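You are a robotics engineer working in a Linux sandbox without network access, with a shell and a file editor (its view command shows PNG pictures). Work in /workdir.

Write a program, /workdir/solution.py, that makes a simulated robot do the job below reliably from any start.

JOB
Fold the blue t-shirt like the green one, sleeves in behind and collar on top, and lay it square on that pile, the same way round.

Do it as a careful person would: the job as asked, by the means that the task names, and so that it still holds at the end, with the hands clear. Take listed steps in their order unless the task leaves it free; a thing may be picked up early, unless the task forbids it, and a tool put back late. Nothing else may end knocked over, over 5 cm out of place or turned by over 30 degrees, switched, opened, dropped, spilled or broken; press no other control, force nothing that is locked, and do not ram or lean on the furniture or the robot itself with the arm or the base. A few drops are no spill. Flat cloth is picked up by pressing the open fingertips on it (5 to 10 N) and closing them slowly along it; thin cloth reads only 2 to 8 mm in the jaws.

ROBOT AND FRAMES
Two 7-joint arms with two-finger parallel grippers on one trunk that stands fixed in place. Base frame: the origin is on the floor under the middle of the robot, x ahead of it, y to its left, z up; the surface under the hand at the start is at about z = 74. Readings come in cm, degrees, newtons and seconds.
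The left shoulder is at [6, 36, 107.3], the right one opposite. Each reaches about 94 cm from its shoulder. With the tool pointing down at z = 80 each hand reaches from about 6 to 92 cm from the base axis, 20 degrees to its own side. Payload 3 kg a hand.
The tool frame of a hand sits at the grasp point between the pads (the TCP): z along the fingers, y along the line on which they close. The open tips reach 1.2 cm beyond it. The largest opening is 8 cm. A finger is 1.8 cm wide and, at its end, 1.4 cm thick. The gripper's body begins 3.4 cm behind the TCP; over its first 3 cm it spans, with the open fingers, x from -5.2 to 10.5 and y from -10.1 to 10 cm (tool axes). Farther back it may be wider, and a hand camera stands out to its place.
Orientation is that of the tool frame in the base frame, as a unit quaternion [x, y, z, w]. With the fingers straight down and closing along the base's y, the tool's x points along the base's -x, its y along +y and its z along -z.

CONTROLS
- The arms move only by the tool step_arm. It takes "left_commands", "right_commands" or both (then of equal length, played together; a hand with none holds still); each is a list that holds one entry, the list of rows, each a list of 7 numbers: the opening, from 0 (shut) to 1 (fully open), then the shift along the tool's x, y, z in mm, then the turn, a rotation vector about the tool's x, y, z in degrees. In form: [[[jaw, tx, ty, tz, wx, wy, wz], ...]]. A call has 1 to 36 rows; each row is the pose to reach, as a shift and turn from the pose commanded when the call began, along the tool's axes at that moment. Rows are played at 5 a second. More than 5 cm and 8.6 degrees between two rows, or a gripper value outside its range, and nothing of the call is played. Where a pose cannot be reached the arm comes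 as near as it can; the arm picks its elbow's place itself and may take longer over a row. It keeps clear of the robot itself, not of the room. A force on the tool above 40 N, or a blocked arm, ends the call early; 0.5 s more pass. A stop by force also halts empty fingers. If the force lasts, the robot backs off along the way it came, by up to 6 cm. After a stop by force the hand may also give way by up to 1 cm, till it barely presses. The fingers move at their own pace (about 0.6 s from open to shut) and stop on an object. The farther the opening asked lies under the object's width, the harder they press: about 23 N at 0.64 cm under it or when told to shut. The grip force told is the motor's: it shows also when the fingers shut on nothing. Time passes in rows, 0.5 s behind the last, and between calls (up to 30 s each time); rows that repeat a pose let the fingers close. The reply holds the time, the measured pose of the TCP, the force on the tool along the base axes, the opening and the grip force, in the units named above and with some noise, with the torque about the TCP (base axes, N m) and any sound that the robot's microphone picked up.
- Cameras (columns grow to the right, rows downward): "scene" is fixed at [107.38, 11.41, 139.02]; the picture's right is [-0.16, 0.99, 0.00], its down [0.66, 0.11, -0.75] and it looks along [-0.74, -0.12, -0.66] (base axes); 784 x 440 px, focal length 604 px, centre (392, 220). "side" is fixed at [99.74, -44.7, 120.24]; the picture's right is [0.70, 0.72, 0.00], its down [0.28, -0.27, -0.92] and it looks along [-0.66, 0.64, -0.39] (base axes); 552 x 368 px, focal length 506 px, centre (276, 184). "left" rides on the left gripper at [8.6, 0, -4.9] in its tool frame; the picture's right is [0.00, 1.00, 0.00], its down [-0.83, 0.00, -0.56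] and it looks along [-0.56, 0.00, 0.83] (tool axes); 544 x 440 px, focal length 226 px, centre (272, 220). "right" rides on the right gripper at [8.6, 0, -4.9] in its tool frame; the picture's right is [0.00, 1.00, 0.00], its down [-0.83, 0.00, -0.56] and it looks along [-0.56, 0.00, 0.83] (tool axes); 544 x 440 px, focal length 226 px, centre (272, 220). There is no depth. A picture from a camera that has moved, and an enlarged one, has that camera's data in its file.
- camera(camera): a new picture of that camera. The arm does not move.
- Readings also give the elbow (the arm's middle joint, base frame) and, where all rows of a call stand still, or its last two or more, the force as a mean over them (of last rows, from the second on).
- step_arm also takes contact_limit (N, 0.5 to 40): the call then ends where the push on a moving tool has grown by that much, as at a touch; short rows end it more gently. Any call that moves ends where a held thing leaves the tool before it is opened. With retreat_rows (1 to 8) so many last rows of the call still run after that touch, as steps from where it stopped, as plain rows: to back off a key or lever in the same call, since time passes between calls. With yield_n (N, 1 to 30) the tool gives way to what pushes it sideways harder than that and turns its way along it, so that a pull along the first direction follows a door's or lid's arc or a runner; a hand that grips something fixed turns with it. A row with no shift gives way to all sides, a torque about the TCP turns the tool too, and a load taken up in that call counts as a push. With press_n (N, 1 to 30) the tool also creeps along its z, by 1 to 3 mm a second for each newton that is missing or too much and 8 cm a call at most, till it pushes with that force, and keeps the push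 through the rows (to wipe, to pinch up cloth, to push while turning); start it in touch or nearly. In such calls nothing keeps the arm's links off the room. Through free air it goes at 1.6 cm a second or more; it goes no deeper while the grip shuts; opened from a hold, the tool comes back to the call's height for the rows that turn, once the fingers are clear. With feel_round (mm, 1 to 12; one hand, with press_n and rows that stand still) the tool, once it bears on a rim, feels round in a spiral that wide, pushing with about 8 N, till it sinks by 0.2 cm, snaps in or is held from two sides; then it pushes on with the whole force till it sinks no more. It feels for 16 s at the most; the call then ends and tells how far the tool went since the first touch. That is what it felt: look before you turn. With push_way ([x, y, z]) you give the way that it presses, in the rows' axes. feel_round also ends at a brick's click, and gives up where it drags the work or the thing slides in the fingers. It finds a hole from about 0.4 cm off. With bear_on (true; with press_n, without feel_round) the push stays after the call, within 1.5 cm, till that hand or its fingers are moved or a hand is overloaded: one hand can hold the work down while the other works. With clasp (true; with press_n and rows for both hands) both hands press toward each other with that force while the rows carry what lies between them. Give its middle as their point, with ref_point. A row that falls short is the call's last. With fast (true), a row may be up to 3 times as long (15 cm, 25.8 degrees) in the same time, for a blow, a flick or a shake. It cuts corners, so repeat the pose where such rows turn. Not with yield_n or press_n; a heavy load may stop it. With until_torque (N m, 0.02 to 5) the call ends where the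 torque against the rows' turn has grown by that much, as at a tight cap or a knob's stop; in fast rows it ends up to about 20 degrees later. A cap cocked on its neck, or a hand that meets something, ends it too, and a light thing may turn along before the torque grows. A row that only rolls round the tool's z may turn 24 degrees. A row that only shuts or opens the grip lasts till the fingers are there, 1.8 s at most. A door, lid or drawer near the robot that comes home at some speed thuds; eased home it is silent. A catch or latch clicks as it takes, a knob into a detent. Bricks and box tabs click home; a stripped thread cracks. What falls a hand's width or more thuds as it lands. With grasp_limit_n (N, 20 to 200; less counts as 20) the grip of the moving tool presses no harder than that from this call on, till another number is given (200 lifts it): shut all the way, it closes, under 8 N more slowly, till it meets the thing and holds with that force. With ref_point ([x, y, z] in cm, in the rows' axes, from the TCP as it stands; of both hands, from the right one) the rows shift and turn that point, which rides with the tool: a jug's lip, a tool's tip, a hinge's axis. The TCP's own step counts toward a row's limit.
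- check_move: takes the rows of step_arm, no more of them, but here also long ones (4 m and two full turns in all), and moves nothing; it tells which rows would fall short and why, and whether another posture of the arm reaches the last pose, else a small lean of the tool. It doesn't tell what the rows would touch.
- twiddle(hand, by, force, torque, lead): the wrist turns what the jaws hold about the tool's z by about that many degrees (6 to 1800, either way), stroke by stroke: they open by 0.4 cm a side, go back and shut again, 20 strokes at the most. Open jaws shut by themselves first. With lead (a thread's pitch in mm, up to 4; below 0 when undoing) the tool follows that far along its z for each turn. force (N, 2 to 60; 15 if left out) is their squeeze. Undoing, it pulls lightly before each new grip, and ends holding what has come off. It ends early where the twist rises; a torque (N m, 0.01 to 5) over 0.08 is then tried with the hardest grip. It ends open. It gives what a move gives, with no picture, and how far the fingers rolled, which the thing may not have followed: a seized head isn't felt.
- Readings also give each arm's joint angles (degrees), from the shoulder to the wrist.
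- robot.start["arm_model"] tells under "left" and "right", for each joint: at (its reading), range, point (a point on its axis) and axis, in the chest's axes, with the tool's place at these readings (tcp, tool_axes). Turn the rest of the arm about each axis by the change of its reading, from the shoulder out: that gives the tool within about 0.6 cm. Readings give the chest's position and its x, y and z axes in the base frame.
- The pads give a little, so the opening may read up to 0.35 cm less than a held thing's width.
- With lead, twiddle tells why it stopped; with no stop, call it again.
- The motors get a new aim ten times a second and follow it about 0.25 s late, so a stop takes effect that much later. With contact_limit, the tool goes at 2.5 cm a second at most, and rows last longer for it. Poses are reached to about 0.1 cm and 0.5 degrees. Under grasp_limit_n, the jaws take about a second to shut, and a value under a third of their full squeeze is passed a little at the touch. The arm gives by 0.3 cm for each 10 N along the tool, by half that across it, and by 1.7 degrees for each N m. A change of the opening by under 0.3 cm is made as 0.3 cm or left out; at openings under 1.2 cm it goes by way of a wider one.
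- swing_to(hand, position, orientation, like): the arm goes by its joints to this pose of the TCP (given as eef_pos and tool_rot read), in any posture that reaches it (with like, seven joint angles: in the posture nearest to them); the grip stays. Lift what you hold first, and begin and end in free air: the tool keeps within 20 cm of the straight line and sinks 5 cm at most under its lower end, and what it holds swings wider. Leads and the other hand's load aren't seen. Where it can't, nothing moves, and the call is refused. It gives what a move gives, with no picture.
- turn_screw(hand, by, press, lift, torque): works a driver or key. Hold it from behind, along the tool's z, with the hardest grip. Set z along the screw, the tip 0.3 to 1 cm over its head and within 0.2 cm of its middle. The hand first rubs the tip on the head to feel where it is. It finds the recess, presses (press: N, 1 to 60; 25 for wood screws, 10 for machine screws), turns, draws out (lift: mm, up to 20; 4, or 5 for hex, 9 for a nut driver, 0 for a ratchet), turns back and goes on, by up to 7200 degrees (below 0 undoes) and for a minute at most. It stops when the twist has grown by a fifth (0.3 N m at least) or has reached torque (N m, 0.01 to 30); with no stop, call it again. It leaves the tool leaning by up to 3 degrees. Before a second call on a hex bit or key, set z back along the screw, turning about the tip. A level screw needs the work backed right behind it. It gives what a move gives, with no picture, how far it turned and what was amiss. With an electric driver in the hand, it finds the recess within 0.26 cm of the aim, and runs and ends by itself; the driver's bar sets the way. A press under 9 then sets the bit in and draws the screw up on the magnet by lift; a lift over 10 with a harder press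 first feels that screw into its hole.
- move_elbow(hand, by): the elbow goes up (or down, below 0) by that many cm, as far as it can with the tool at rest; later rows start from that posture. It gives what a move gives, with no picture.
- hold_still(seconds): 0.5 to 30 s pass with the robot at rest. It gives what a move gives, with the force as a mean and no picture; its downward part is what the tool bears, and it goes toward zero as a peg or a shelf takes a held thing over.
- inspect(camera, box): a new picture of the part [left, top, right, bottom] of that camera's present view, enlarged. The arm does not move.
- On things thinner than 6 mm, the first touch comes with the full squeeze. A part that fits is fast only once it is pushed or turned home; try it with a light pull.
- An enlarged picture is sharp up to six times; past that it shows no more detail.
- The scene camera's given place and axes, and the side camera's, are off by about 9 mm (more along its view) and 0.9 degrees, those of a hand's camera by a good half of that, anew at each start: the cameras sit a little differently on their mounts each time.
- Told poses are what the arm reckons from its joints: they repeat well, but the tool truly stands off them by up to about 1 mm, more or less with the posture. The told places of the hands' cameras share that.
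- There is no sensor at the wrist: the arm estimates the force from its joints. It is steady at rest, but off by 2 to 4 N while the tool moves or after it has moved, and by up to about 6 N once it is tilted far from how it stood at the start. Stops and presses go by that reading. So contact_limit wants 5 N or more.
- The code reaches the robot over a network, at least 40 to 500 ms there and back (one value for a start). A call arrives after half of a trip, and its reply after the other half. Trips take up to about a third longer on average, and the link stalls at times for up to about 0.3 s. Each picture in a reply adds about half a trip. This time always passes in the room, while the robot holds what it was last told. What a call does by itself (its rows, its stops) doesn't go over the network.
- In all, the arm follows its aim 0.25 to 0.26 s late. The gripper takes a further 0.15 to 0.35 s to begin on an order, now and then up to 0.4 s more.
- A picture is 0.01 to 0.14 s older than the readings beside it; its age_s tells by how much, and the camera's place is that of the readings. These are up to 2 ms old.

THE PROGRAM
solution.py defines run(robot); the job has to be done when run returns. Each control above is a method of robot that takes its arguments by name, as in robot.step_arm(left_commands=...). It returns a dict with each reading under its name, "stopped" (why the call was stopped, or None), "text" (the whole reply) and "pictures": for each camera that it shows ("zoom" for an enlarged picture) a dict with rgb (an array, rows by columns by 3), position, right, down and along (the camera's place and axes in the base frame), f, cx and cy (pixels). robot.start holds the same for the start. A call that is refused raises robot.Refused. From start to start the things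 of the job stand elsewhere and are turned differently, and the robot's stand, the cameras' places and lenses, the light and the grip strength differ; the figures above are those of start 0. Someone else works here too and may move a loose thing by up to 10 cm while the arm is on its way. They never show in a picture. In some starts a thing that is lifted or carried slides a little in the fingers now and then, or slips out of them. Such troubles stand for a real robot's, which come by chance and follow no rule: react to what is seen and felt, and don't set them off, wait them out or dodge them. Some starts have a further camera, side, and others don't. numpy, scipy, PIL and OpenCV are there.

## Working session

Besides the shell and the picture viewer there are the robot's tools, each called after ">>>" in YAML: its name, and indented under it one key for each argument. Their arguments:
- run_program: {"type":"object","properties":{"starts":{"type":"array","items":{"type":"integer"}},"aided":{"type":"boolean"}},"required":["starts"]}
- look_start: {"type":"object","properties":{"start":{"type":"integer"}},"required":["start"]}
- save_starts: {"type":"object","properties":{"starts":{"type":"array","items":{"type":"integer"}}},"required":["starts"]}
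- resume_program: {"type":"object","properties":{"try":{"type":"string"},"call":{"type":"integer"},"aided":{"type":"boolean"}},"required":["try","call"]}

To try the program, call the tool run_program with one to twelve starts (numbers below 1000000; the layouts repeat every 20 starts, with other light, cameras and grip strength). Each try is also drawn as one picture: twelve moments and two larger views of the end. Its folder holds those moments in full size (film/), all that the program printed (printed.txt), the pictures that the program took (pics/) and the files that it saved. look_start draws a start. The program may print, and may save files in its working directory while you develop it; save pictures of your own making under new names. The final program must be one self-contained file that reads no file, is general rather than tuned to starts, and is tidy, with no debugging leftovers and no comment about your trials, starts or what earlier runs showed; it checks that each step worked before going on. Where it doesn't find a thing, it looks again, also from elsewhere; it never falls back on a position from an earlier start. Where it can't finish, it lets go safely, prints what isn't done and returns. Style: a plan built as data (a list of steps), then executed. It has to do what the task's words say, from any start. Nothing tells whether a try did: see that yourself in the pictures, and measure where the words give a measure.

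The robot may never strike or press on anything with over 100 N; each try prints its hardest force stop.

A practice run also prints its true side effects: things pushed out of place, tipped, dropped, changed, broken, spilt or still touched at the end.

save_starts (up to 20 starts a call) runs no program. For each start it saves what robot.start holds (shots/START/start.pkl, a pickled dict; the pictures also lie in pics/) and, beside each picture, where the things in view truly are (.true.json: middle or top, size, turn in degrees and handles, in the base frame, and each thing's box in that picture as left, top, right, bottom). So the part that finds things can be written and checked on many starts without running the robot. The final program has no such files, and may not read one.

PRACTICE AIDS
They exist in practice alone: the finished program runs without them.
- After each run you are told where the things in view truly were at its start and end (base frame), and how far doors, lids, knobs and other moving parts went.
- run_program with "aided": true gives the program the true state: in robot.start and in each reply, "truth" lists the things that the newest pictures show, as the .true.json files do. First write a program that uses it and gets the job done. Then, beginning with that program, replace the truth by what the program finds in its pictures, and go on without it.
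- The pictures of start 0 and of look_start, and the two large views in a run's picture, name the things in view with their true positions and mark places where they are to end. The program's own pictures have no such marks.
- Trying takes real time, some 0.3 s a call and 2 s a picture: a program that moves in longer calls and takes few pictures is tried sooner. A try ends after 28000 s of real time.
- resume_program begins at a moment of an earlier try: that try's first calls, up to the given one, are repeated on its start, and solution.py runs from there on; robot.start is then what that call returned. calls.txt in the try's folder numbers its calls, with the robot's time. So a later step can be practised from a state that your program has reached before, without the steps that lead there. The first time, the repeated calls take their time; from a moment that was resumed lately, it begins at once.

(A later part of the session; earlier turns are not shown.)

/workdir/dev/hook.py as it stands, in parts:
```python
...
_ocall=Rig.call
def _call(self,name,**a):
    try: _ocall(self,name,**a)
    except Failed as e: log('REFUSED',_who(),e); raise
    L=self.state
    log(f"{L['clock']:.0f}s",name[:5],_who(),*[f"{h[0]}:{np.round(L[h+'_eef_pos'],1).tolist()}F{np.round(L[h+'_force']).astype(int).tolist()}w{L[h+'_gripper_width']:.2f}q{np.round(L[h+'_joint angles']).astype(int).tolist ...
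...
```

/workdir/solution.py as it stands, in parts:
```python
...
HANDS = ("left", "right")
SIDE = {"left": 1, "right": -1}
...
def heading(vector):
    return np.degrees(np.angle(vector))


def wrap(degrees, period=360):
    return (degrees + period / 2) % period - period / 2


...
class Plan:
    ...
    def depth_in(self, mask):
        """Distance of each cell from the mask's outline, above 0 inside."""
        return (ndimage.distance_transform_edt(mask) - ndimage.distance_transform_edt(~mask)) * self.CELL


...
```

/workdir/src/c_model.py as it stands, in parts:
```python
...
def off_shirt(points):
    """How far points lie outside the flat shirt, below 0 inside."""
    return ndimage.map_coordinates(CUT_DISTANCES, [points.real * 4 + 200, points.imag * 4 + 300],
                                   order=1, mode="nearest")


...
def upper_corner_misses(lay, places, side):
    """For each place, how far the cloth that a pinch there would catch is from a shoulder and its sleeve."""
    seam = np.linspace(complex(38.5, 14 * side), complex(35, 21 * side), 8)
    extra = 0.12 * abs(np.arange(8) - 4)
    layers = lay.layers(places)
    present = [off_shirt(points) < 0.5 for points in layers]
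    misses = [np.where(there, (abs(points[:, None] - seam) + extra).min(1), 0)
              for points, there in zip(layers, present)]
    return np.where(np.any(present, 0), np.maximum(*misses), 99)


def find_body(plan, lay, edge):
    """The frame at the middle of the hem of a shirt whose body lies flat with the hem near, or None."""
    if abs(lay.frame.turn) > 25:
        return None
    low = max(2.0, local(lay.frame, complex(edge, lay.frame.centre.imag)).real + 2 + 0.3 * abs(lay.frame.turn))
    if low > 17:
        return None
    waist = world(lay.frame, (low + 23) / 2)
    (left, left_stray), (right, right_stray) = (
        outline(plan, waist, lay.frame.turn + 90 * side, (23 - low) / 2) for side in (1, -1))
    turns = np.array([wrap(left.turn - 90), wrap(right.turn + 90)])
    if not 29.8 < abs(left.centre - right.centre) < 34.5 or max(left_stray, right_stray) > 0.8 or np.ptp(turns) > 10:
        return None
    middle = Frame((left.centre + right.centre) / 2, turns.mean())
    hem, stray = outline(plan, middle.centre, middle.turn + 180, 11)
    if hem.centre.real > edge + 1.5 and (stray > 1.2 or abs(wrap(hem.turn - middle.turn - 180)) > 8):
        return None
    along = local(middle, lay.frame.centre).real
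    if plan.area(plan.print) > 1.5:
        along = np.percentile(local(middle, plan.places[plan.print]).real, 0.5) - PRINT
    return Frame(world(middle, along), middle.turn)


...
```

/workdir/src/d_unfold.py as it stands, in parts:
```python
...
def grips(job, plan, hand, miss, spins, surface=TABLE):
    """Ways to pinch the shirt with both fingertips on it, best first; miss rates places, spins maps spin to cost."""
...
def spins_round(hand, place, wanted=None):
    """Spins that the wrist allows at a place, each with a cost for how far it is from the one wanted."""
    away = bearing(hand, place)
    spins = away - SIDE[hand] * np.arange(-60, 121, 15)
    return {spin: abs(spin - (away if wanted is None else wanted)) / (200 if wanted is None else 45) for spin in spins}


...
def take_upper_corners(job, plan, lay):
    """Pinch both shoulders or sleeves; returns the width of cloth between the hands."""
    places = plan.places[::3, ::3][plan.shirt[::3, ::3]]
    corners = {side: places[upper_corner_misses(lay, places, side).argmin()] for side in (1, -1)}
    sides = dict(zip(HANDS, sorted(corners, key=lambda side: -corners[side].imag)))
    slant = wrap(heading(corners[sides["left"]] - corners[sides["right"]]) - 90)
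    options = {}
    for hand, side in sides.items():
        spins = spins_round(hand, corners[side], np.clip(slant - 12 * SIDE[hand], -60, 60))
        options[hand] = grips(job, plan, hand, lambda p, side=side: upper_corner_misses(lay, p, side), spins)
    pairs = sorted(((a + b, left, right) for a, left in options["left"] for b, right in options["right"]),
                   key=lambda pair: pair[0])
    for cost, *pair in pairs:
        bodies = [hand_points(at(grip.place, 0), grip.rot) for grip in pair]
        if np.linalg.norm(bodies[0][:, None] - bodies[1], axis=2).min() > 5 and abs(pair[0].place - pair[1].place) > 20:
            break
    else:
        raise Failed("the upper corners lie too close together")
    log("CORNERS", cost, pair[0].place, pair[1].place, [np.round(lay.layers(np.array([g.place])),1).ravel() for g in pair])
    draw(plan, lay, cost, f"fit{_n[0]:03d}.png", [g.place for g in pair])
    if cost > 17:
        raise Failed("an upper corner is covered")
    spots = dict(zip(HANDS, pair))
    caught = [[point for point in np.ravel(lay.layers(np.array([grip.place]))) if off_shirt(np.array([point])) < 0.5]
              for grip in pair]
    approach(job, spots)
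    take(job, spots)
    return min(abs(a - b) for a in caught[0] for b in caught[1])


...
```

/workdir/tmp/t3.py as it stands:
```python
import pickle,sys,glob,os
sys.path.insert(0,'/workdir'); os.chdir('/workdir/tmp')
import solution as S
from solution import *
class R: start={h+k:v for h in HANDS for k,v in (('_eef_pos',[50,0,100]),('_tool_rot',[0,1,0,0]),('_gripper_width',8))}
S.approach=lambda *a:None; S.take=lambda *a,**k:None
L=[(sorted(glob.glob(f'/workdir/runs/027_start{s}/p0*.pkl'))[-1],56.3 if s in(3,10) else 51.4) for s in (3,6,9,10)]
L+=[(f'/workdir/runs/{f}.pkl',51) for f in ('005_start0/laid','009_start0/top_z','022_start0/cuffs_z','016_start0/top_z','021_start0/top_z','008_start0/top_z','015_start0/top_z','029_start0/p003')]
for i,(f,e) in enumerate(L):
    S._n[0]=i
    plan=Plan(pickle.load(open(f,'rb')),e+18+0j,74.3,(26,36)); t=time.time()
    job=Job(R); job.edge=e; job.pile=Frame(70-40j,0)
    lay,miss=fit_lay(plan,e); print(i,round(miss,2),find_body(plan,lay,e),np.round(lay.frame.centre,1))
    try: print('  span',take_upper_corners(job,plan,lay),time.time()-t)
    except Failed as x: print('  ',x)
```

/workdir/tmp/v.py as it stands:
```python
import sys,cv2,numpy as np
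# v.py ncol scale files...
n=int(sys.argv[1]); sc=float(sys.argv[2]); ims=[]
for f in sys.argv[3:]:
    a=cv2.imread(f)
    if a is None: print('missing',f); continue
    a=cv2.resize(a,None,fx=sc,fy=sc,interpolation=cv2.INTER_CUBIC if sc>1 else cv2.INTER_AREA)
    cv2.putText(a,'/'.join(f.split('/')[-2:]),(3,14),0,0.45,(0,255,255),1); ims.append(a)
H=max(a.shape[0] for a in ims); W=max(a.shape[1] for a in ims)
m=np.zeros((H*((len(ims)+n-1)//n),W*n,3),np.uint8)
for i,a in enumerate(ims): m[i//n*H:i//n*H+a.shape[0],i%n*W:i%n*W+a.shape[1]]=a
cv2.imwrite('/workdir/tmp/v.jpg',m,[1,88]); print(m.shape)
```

View /workdir/tmp/v.jpg

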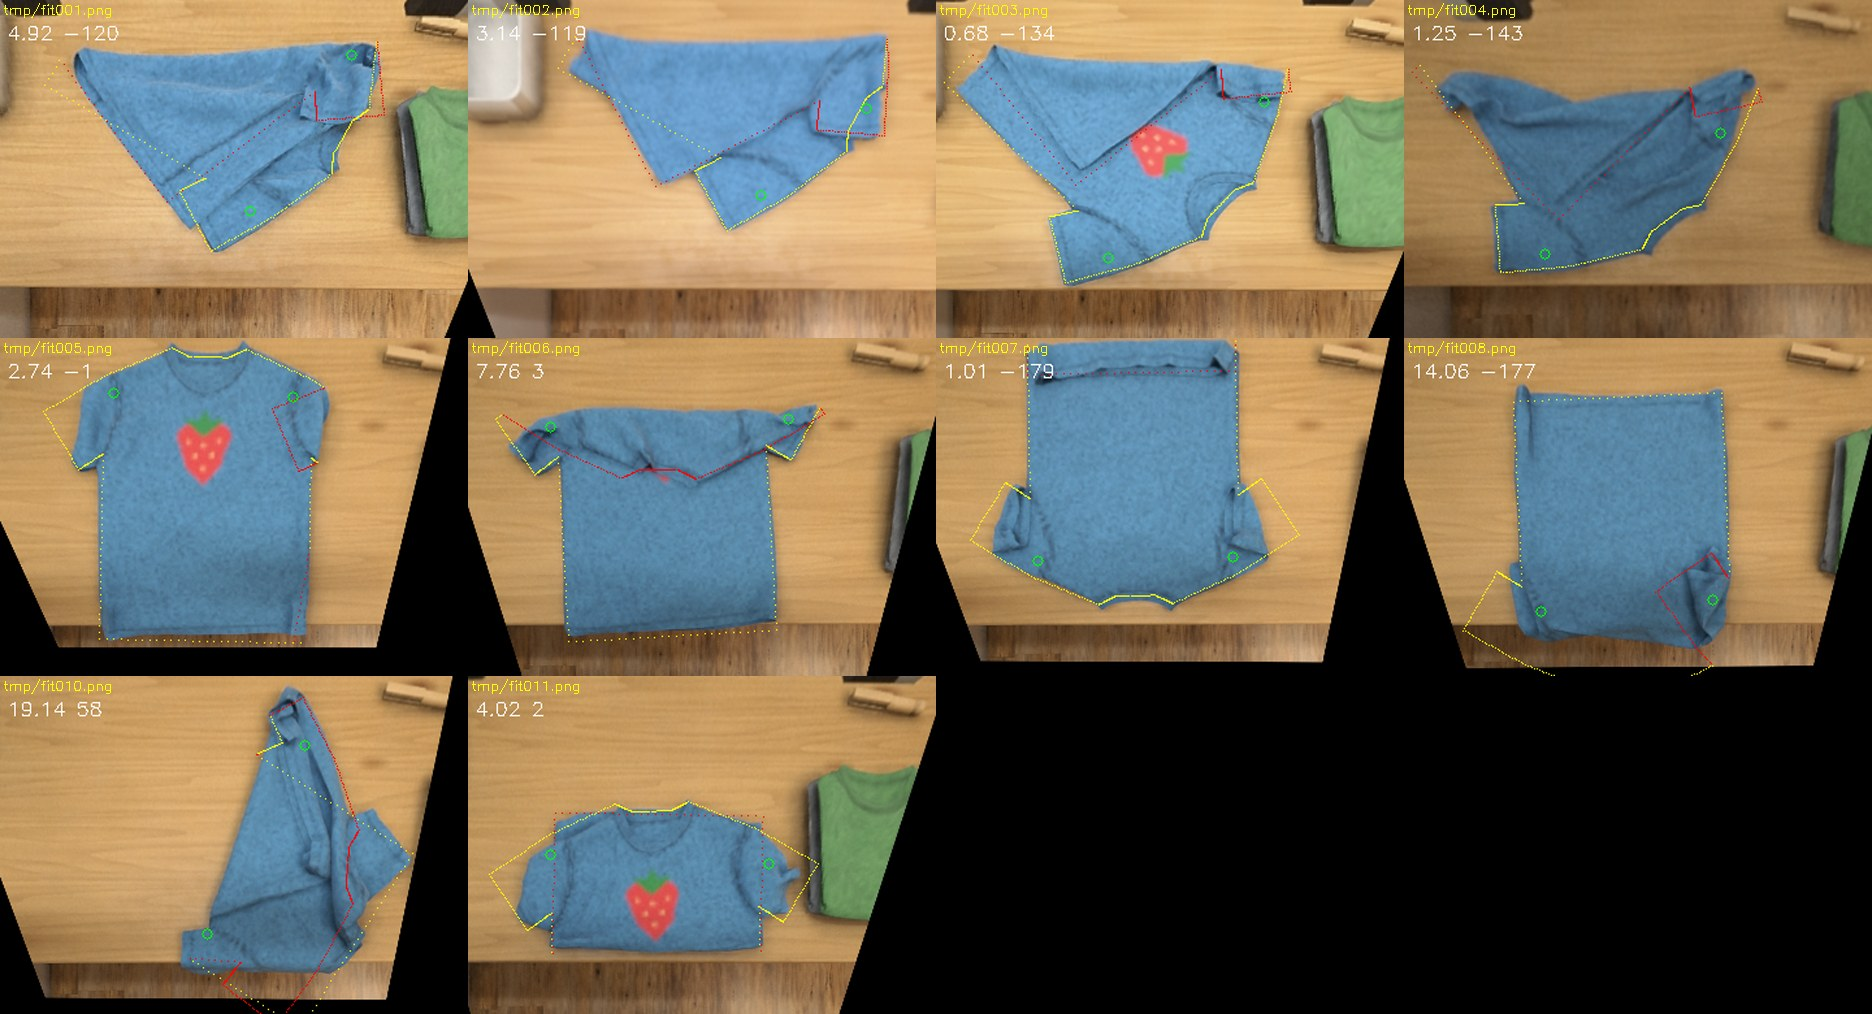

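```bash
cd /workdir && python3 - <<'E'
s=open('src/c_model.py').read()
old=s[s.index("    present = [off_shirt"):s.index("def find_body(")]
s=s.replace(old,'''    outside = [off_shirt(points) for points in layers]
    misses = [((abs(points[:, None] - seam) + extra).min(1)) * np.clip(2.5 - off, 0, 1)
              for points, off in zip(layers, outside)]
    return np.where(np.minimum(*outside) < 0.5, np.maximum(*misses), 99)


''')
open('src/c_model.py','w').write(s)
s=open('src/d_unfold.py').read()
old=s[s.index("    places = plan.places[::3, ::3][plan.shirt[::3, ::3]]"):s.index("    pairs = sorted(")]
s=s.replace(old,'''    places, corners = plan.places[plan.depth_in(plan.shirt) > 2][::5], {}

    def miss(places, side):
        crowding = np.clip(24 - abs(places - corners[-side]), 0, None) if -side in corners else 0
        return upper_corner_misses(lay, places, side) + crowding

    for side in sorted((1, -1), key=lambda side: -np.count_nonzero(miss(places, side) < 3)):
        corners[side] = places[miss(places, side).argmin()]
    sides = dict(zip(HANDS, sorted(corners, key=lambda side: -corners[side].imag)))
    slant = wrap(heading(corners[sides["left"]] - corners[sides["right"]]) - 90)
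    options = {}
    for hand, side in sides.items():
        spins = spins_round(hand, corners[side], np.clip(slant - 12 * SIDE[hand], -60, 60))
        options[hand] = grips(job, plan, hand, lambda places, side=side: miss(places, side), spins)
''')
s=s.replace("if off_shirt(np.array([point])) < 0.5]","if off_shirt(np.array([point])) < 0.6]")
open('src/d_unfold.py','w').write(s)
E
cat src/[a-f]_*.py dev/hook.py > solution.py; rm tmp/fit0*; python3 tmp/t3.py; python3 tmp/v.py 4 1.0 tmp/fit00[0-7].png
```

```text
0 0.33 None (100.7-17.8j)
  span 21.306337085477647 3.3405544757843018
1 0.47 None (96.1+21j)
  span 28.624465060503738 2.953399419784546
2 0.4 None (98.9+14.3j)
  span 27.291756997305978 2.5820140838623047
3 0.31 None (99.1+23.7j)
  span 32.25523213371746 2.150219440460205
4 0.85 None (96+21.8j)
  span 32.786582621554196 2.6135950088500977
5 0.35 Frame(centre=(49.89712005093351+4.8130737468998435j), turn=-0.43309857672468866) (48.4+4.7j)
  span 28.30194339616981 2.1798312664031982
6 0.23 Frame(centre=(49.12475762058672+4.697022134624013j), turn=2.299660938077338) (49.1+4.5j)
  span 36.61966684720111 1.7217884063720703
7 0.57 None (99.1+6j)
  span 30.00599940011997 2.312530517578125
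8 0.38 None (85.9+3.1j)
  span 26.461292485439944 3.729017972946167
9 0.6 None (70.3-9j)
  span 32.449961479175904 1.6004858016967773
10 0.44 None (54.1-18.8j)
   an upper corner is covered
11 0.75 None (30.5+6.3j)
  span 37.21934980624997 1.4851748943328857
(520, 1440, 3)
```

View /workdir/tmp/v.jpg

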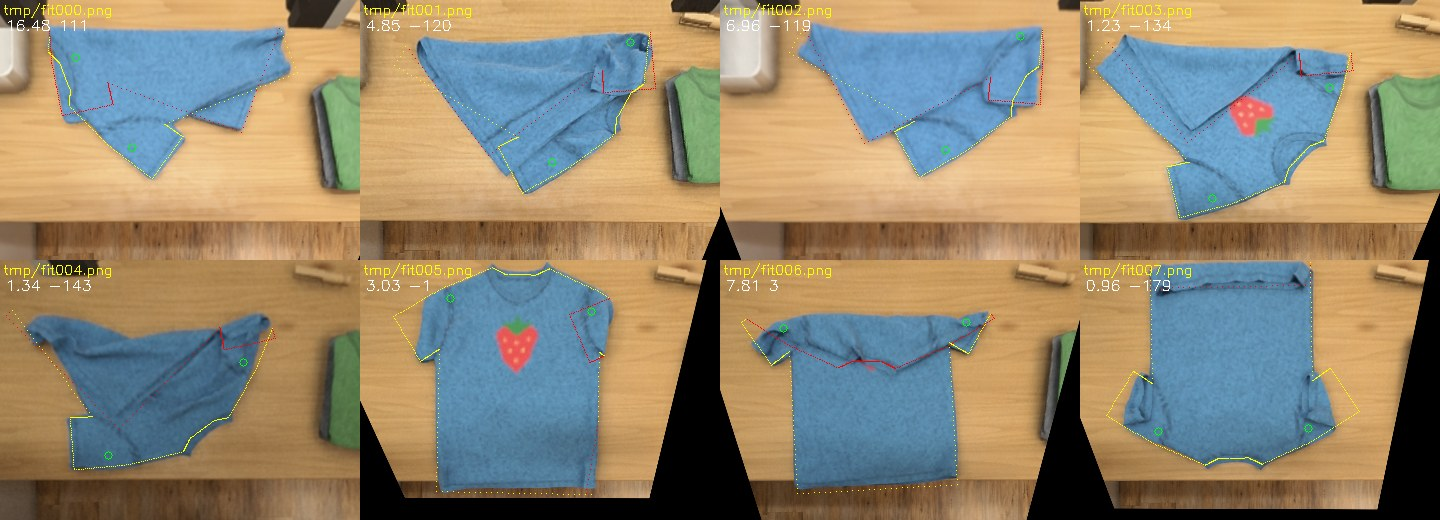

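```bash
cd /workdir && sed -i 's/^def _call(self,name,\*\*a):/LIMIT=3600\ndef _call(self,name,**a):\n    if time.time()-_t0>LIMIT: raise RuntimeError("wall limit")/' dev/hook.py && cat src/[a-f]_*.py dev/hook.py > solution.py && python3 -c "import ast;ast.parse(open('solution.py').read())"
```

```text
(no output)
```

>>> run_program:
  starts: [0,1,2,3,4,5,6,9,10,12,16,19]
  aided: true

```text
start 0: the program ran to its end; ended at 373 s after 124 calls; force stops 0; side effects: wh tee is still touched; picture: runs/031_start0/film.png
truly, at the start (base frame, cm): blue t-shirt middle [68.2, 2.8, 76.6], its own corners (two of the hem, then the upper outer ends) [[70.1, 2.5, 74.1], [65.6, 7.4, 74.1], [62.8, 10.6, 74.5], [76.1, -3.2, 74.1]], the middle of its top edge [66.0, 14.0, 74.1], 24% lying open; folded green t-shirt middle [67.4, -37.0, 77.1], turned -96.0 degrees; folded grey t-shirt middle [68.4, -37.3, 75.0], turned -99.0 degrees
truly, at the end (base frame, cm): blue t-shirt middle [64.3, 12.3, 75.4], its own corners (two of the hem, then the upper outer ends) [[66.6, 35.3, 74.9], [60.6, 17.4, 74.2], [70.3, -6.8, 75.6], [56.4, 3.6, 76.0]], the middle of its top edge [55.8, -3.5, 76.1], 38% lying open; tub middle [85.0, 45.5, 76.5], turned -90.0 degrees; wooden peg middle [90.0, -27.5, 74.8], turned -10.0 degrees; folded grey t-shirt middle [68.4, -37.3, 75.0], turned -99.0 degrees; folded green t-shirt middle [67.4, -37.0, 77.1], turned -96.0 degrees

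start 1: the program ran to its end; ended at 327 s after 131 calls; force stops 0; side effects: wh tee is still touched; picture: runs/031_start1/film.png
truly, at the start (base frame, cm): blue t-shirt middle [68.4, 0.3, 76.6], its own corners (two of the hem, then the upper outer ends) [[70.2, -0.2, 74.1], [66.5, 5.3, 74.1], [64.1, 8.8, 74.5], [75.5, -6.6, 74.1]], the middle of its top edge [67.6, 11.8, 74.1], 24% lying open; folded green t-shirt middle [69.9, -35.4, 77.1], turned -66.0 degrees; folded grey t-shirt middle [70.6, -34.7, 75.0], turned -68.0 degrees; wooden peg middle [90.0, -27.5, 74.8], turned -10.0 degrees; tub middle [85.0, 45.5, 76.5], turned -90.0 degrees
truly, at the end (base frame, cm): blue t-shirt middle [61.8, 16.1, 75.7], its own corners (two of the hem, then the upper outer ends) [[60.1, -0.4, 76.8], [63.5, 15.5, 74.1], [62.7, 33.7, 75.7], [62.4, 0.1, 77.1]], the middle of its top edge [72.4, 17.9, 74.2], 38% lying open; folded grey t-shirt middle [70.6, -34.7, 75.0], turned -68.0 degrees; folded green t-shirt middle [69.9, -35.4, 77.1], turned -66.0 degrees; wooden peg middle [90.0, -27.5, 74.8], turned -10.0 degrees

start 2: the program ran to its end; ended at 358 s after 124 calls; force stops 0; side effects: wh tee is still touched; picture: runs/031_start2/film.png
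truly, at the start (base frame, cm): blue t-shirt middle [71.2, 4.6, 76.6], its own corners (two of the hem, then the upper outer ends) [[72.9, 3.8, 74.1], [69.9, 9.8, 74.1], [68.0, 13.5, 74.5], [77.3, -3.2, 74.1]], the middle of its top edge [71.9, 16.0, 74.1], 24% lying open; folded green t-shirt middle [69.6, -34.8, 77.1], turned -87.0 degrees; folded grey t-shirt middle [70.7, -34.2, 75.0], turned -90.0 degrees; wooden peg middle [90.0, -32.5, 74.8], turned -10.0 degrees; tub middle [85.0, 40.5, 76.5], turned -90.0 degrees
truly, at the end (base frame, cm): blue t-shirt middle [78.3, 1.1, 75.1], its own corners (two of the hem, then the upper outer ends) [[61.0, -17.7, 74.9], [58.7, 14.7, 75.1], [81.4, 19.9, 75.5], [81.7, -17.4, 75.1]], the middle of its top edge [80.0, 4.6, 75.7], 64% lying open; tub middle [85.0, 40.5, 76.5], turned -90.0 degrees; folded green t-shirt middle [69.6, -34.8, 77.1], turned -87.0 degrees; folded grey t-shirt middle [70.7, -34.2, 75.0], turned -90.0 degrees

start 3: the program ran to its end; ended at 399 s after 142 calls; force stops 0; side effects: wh tee is still touched; picture: runs/031_start3/film.png
truly, at the start (base frame, cm): blue t-shirt middle [69.4, 1.3, 76.6], its own corners (two of the hem, then the upper outer ends) [[71.2, 0.8, 74.1], [67.5, 6.3, 74.1], [65.1, 9.8, 74.5], [76.4, -5.6, 74.1]], the middle of its top edge [68.7, 12.8, 74.1], 24% lying open; tub middle [90.0, 35.5, 76.5], turned -90.0 degrees; folded green t-shirt middle [73.4, -36.4, 77.1], turned -82.0 degrees; folded grey t-shirt middle [74.6, -35.4, 75.0], turned -85.0 degrees
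truly, at the end (base frame, cm): blue t-shirt middle [68.6, 10.3, 75.3], its own corners (two of the hem, then the upper outer ends) [[75.7, 13.6, 74.2], [68.6, 35.1, 74.7], [72.8, 3.9, 76.8], [58.8, -10.7, 74.7]], the middle of its top edge [78.0, -3.4, 76.2], 47% lying open; tub middle [90.0, 35.5, 76.5], turned -90.0 degrees; folded green t-shirt middle [73.4, -36.4, 77.1], turned -82.0 degrees; folded grey t-shirt middle [74.6, -35.4, 75.0], turned -85.0 degrees

start 4: the program ran to its end; ended at 360 s after 135 calls; force stops 1, the hardest at 40 N; side effects: wh tee is still touched; picture: runs/031_start4/film.png
truly, at the start (base frame, cm): blue t-shirt middle [66.7, 17.2, 76.6], its own corners (two of the hem, then the upper outer ends) [[68.5, 16.9, 74.1], [64.3, 22.0, 74.1], [61.6, 25.3, 74.5], [74.3, 11.0, 74.1]], the middle of its top edge [64.9, 28.6, 74.1], 24% lying open; folded green t-shirt middle [69.4, -30.0, 77.1], turned -100.0 degrees; folded grey t-shirt middle [70.4, -30.3, 75.0], turned -103.0 degrees
truly, at the end (base frame, cm): blue t-shirt middle [67.1, 5.8, 75.2], its own corners (two of the hem, then the upper outer ends) [[79.7, 27.3, 74.2], [60.6, 7.8, 74.9], [54.8, -6.9, 75.9], [75.0, -2.5, 75.9]], the middle of its top edge [67.7, 6.8, 78.1], 44% lying open; wooden peg middle [90.0, -22.5, 74.8], turned -10.0 degrees; folded grey t-shirt middle [70.4, -30.3, 75.0], turned -103.0 degrees; folded green t-shirt middle [69.4, -30.0, 77.1], turned -100.0 degrees

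start 5: the program ran to its end; ended at 308 s after 109 calls; force stops 0; side effects: none; picture: runs/031_start5/film.png
truly, at the start (base frame, cm): blue t-shirt middle [68.2, 16.9, 76.6], its own corners (two of the hem, then the upper outer ends) [[70.1, 16.7, 74.1], [65.3, 21.4, 74.1], [62.3, 24.4, 74.5], [76.5, 11.5, 74.1]], the middle of its top edge [65.2, 28.0, 74.1], 24% lying open; folded green t-shirt middle [66.4, -16.7, 77.1], turned -92.0 degrees; folded grey t-shirt middle [67.4, -16.6, 75.0], turned -94.0 degrees
truly, at the end (base frame, cm): blue t-shirt middle [65.8, -17.9, 79.8], its own corners (two of the hem, then the upper outer ends) [[77.4, -13.0, 78.3], [73.9, -20.7, 79.0], [64.3, -14.3, 79.6], [70.9, -19.0, 78.2]], the middle of its top edge [76.1, -22.3, 78.6], 26% lying open; folded green t-shirt middle [66.4, -16.7, 77.1], turned -92.0 degrees; folded grey t-shirt middle [67.4, -16.6, 75.0], turned -94.0 degrees

start 6: the program ran to its end; ended at 362 s after 129 calls; force stops 0; side effects: wh tee is still touched; picture: runs/031_start6/film.png
truly, at the start (base frame, cm): blue t-shirt middle [66.9, -5.6, 76.6], its own corners (two of the hem, then the upper outer ends) [[68.4, -6.8, 74.1], [66.9, -0.3, 74.1], [65.9, 3.8, 74.5], [71.0, -14.6, 74.1]], the middle of its top edge [70.3, 5.4, 74.1], 24% lying open; folded green t-shirt middle [69.8, -34.1, 77.1], turned -83.0 degrees; folded grey t-shirt middle [71.0, -33.2, 75.0], turned -86.0 degrees; tub middle [85.0, 40.5, 76.5], turned -90.0 degrees
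truly, at the end (base frame, cm): blue t-shirt middle [77.9, 4.4, 76.4], its own corners (two of the hem, then the upper outer ends) [[54.7, -1.6, 74.6], [65.3, 10.1, 75.1], [77.4, 16.1, 80.9], [80.9, -18.4, 75.6]], the middle of its top edge [87.7, 2.1, 75.9], 54% lying open; wooden peg middle [90.0, -32.5, 74.8], turned -10.0 degrees; folded grey t-shirt middle [71.0, -33.2, 75.0], turned -86.0 degrees; tub middle [85.0, 40.5, 76.5], turned -90.0 degrees; folded green t-shirt middle [69.8, -34.1, 77.1], turned -83.0 degrees

start 9: the program ran to its end; ended at 339 s after 128 calls; force stops 0; side effects: wh tee is still touched; picture: runs/031_start9/film.png
truly, at the start (base frame, cm): blue t-shirt middle [71.2, -7.7, 76.6], its own corners (two of the hem, then the upper outer ends) [[72.6, -9.0, 74.1], [71.7, -2.4, 74.1], [71.1, 1.8, 74.5], [74.5, -17.1, 74.1]], the middle of its top edge [75.7, 2.9, 74.1], 24% lying open; folded green t-shirt middle [68.8, -48.3, 77.1], turned -106.0 degrees; folded grey t-shirt middle [69.8, -48.2, 75.0], turned -109.0 degrees; tub middle [85.0, 30.5, 76.5], turned -90.0 degrees
truly, at the end (base frame, cm): blue t-shirt middle [64.0, -2.6, 104.9], its own corners (two of the hem, then the upper outer ends) [[65.0, -16.8, 85.7], [66.7, 13.3, 84.3], [61.6, 12.8, 111.6], [62.2, -18.1, 114.7]], the middle of its top edge [58.1, -6.0, 112.9], 22% lying open

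start 10: the program ran to its end; ended at 365 s after 146 calls; force stops 0; side effects: wh tee is still touched; picture: runs/031_start10/film.png
truly, at the start (base frame, cm): blue t-shirt middle [76.2, -3.7, 76.6], its own corners (two of the hem, then the upper outer ends) [[77.7, -4.8, 74.1], [76.0, 1.6, 74.1], [74.8, 5.7, 74.5], [80.5, -12.6, 74.1]], the middle of its top edge [79.2, 7.4, 74.1], 24% lying open; folded green t-shirt middle [73.4, -30.9, 77.1], turned -86.0 degrees; folded grey t-shirt middle [74.6, -30.3, 75.0], turned -89.0 degrees
truly, at the end (base frame, cm): blue t-shirt middle [66.7, 17.3, 75.6], its own corners (two of the hem, then the upper outer ends) [[62.2, 15.8, 74.9], [70.4, 37.6, 74.9], [68.1, 10.2, 77.0], [73.0, 0.5, 74.2]], the middle of its top edge [66.9, 2.1, 75.0], 33% lying open; tub middle [90.0, 40.5, 76.5], turned -90.0 degrees

start 12: the program ran to its end; ended at 289 s after 109 calls; force stops 0; side effects: none; picture: runs/031_start12/film.png
truly, at the start (base frame, cm): blue t-shirt middle [67.7, 12.1, 76.6], its own corners (two of the hem, then the upper outer ends) [[69.2, 11.0, 74.1], [67.2, 17.4, 74.1], [65.8, 21.4, 74.5], [72.5, 3.5, 74.1]], the middle of its top edge [70.1, 23.3, 74.1], 24% lying open; folded green t-shirt middle [68.9, -34.9, 77.1], turned -114.0 degrees; folded grey t-shirt middle [69.8, -34.4, 75.0], turned -117.0 degrees
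truly, at the end (base frame, cm): blue t-shirt middle [67.2, -34.4, 79.4], its own corners (two of the hem, then the upper outer ends) [[75.5, -37.7, 78.3], [74.1, -41.7, 79.1], [71.9, -32.6, 79.1], [63.8, -33.8, 78.2]], the middle of its top edge [77.6, -38.3, 79.5], 28% lying open; folded green t-shirt middle [69.1, -35.2, 77.1], turned -114.0 degrees; folded grey t-shirt middle [69.9, -34.9, 75.0], turned -115.0 degrees

start 16: the program ran to its end; ended at 322 s after 135 calls; force stops 0; side effects: wh tee is still touched; picture: runs/031_start16/film.png
truly, at the start (base frame, cm): blue t-shirt middle [67.0, -19.3, 76.6], its own corners (two of the hem, then the upper outer ends) [[68.9, -19.3, 74.1], [63.6, -15.2, 74.1], [60.2, -12.7, 74.5], [75.9, -23.6, 74.1]], the middle of its top edge [62.6, -8.7, 74.1], 24% lying open; folded green t-shirt middle [69.8, -43.5, 77.1], turned -80.0 degrees; folded grey t-shirt middle [70.9, -42.3, 75.0], turned -83.0 degrees
truly, at the end (base frame, cm): blue t-shirt middle [61.3, 22.1, 75.4], its own corners (two of the hem, then the upper outer ends) [[63.9, 3.8, 75.1], [61.8, 2.1, 74.3], [52.8, 15.3, 76.3], [64.2, 25.4, 76.2]], the middle of its top edge [61.8, 32.8, 77.5], 39% lying open; tub middle [85.0, 25.5, 76.5], turned -90.0 degrees

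start 19: the program ran to its end; ended at 361 s after 130 calls; force stops 0; side effects: wh tee is still touched; picture: runs/031_start19/film.png
truly, at the start (base frame, cm): blue t-shirt middle [69.6, -7.1, 76.6], its own corners (two of the hem, then the upper outer ends) [[71.2, -8.2, 74.1], [69.3, -1.8, 74.1], [68.0, 2.3, 74.5], [74.2, -15.8, 74.1]], the middle of its top edge [72.4, 4.1, 74.1], 24% lying open; folded green t-shirt middle [68.9, -44.9, 77.1], turned -69.0 degrees; folded grey t-shirt middle [69.8, -44.0, 75.0], turned -72.0 degrees; tub middle [85.0, 35.5, 76.5], turned -90.0 degrees; wooden peg middle [90.0, -37.5, 74.8], turned -10.0 degrees
truly, at the end (base frame, cm): blue t-shirt middle [65.3, -16.5, 109.2], its own corners (two of the hem, then the upper outer ends) [[68.4, -19.0, 100.5], [59.8, -9.2, 95.6], [74.2, -14.0, 89.5], [66.1, -21.1, 125.9]], the middle of its top edge [64.2, -15.5, 109.4], 14% lying open; folded green t-shirt middle [68.9, -44.9, 77.1], turned -69.0 degrees; folded grey t-shirt middle [69.8, -44.0, 75.0], turned -72.0 degrees
```

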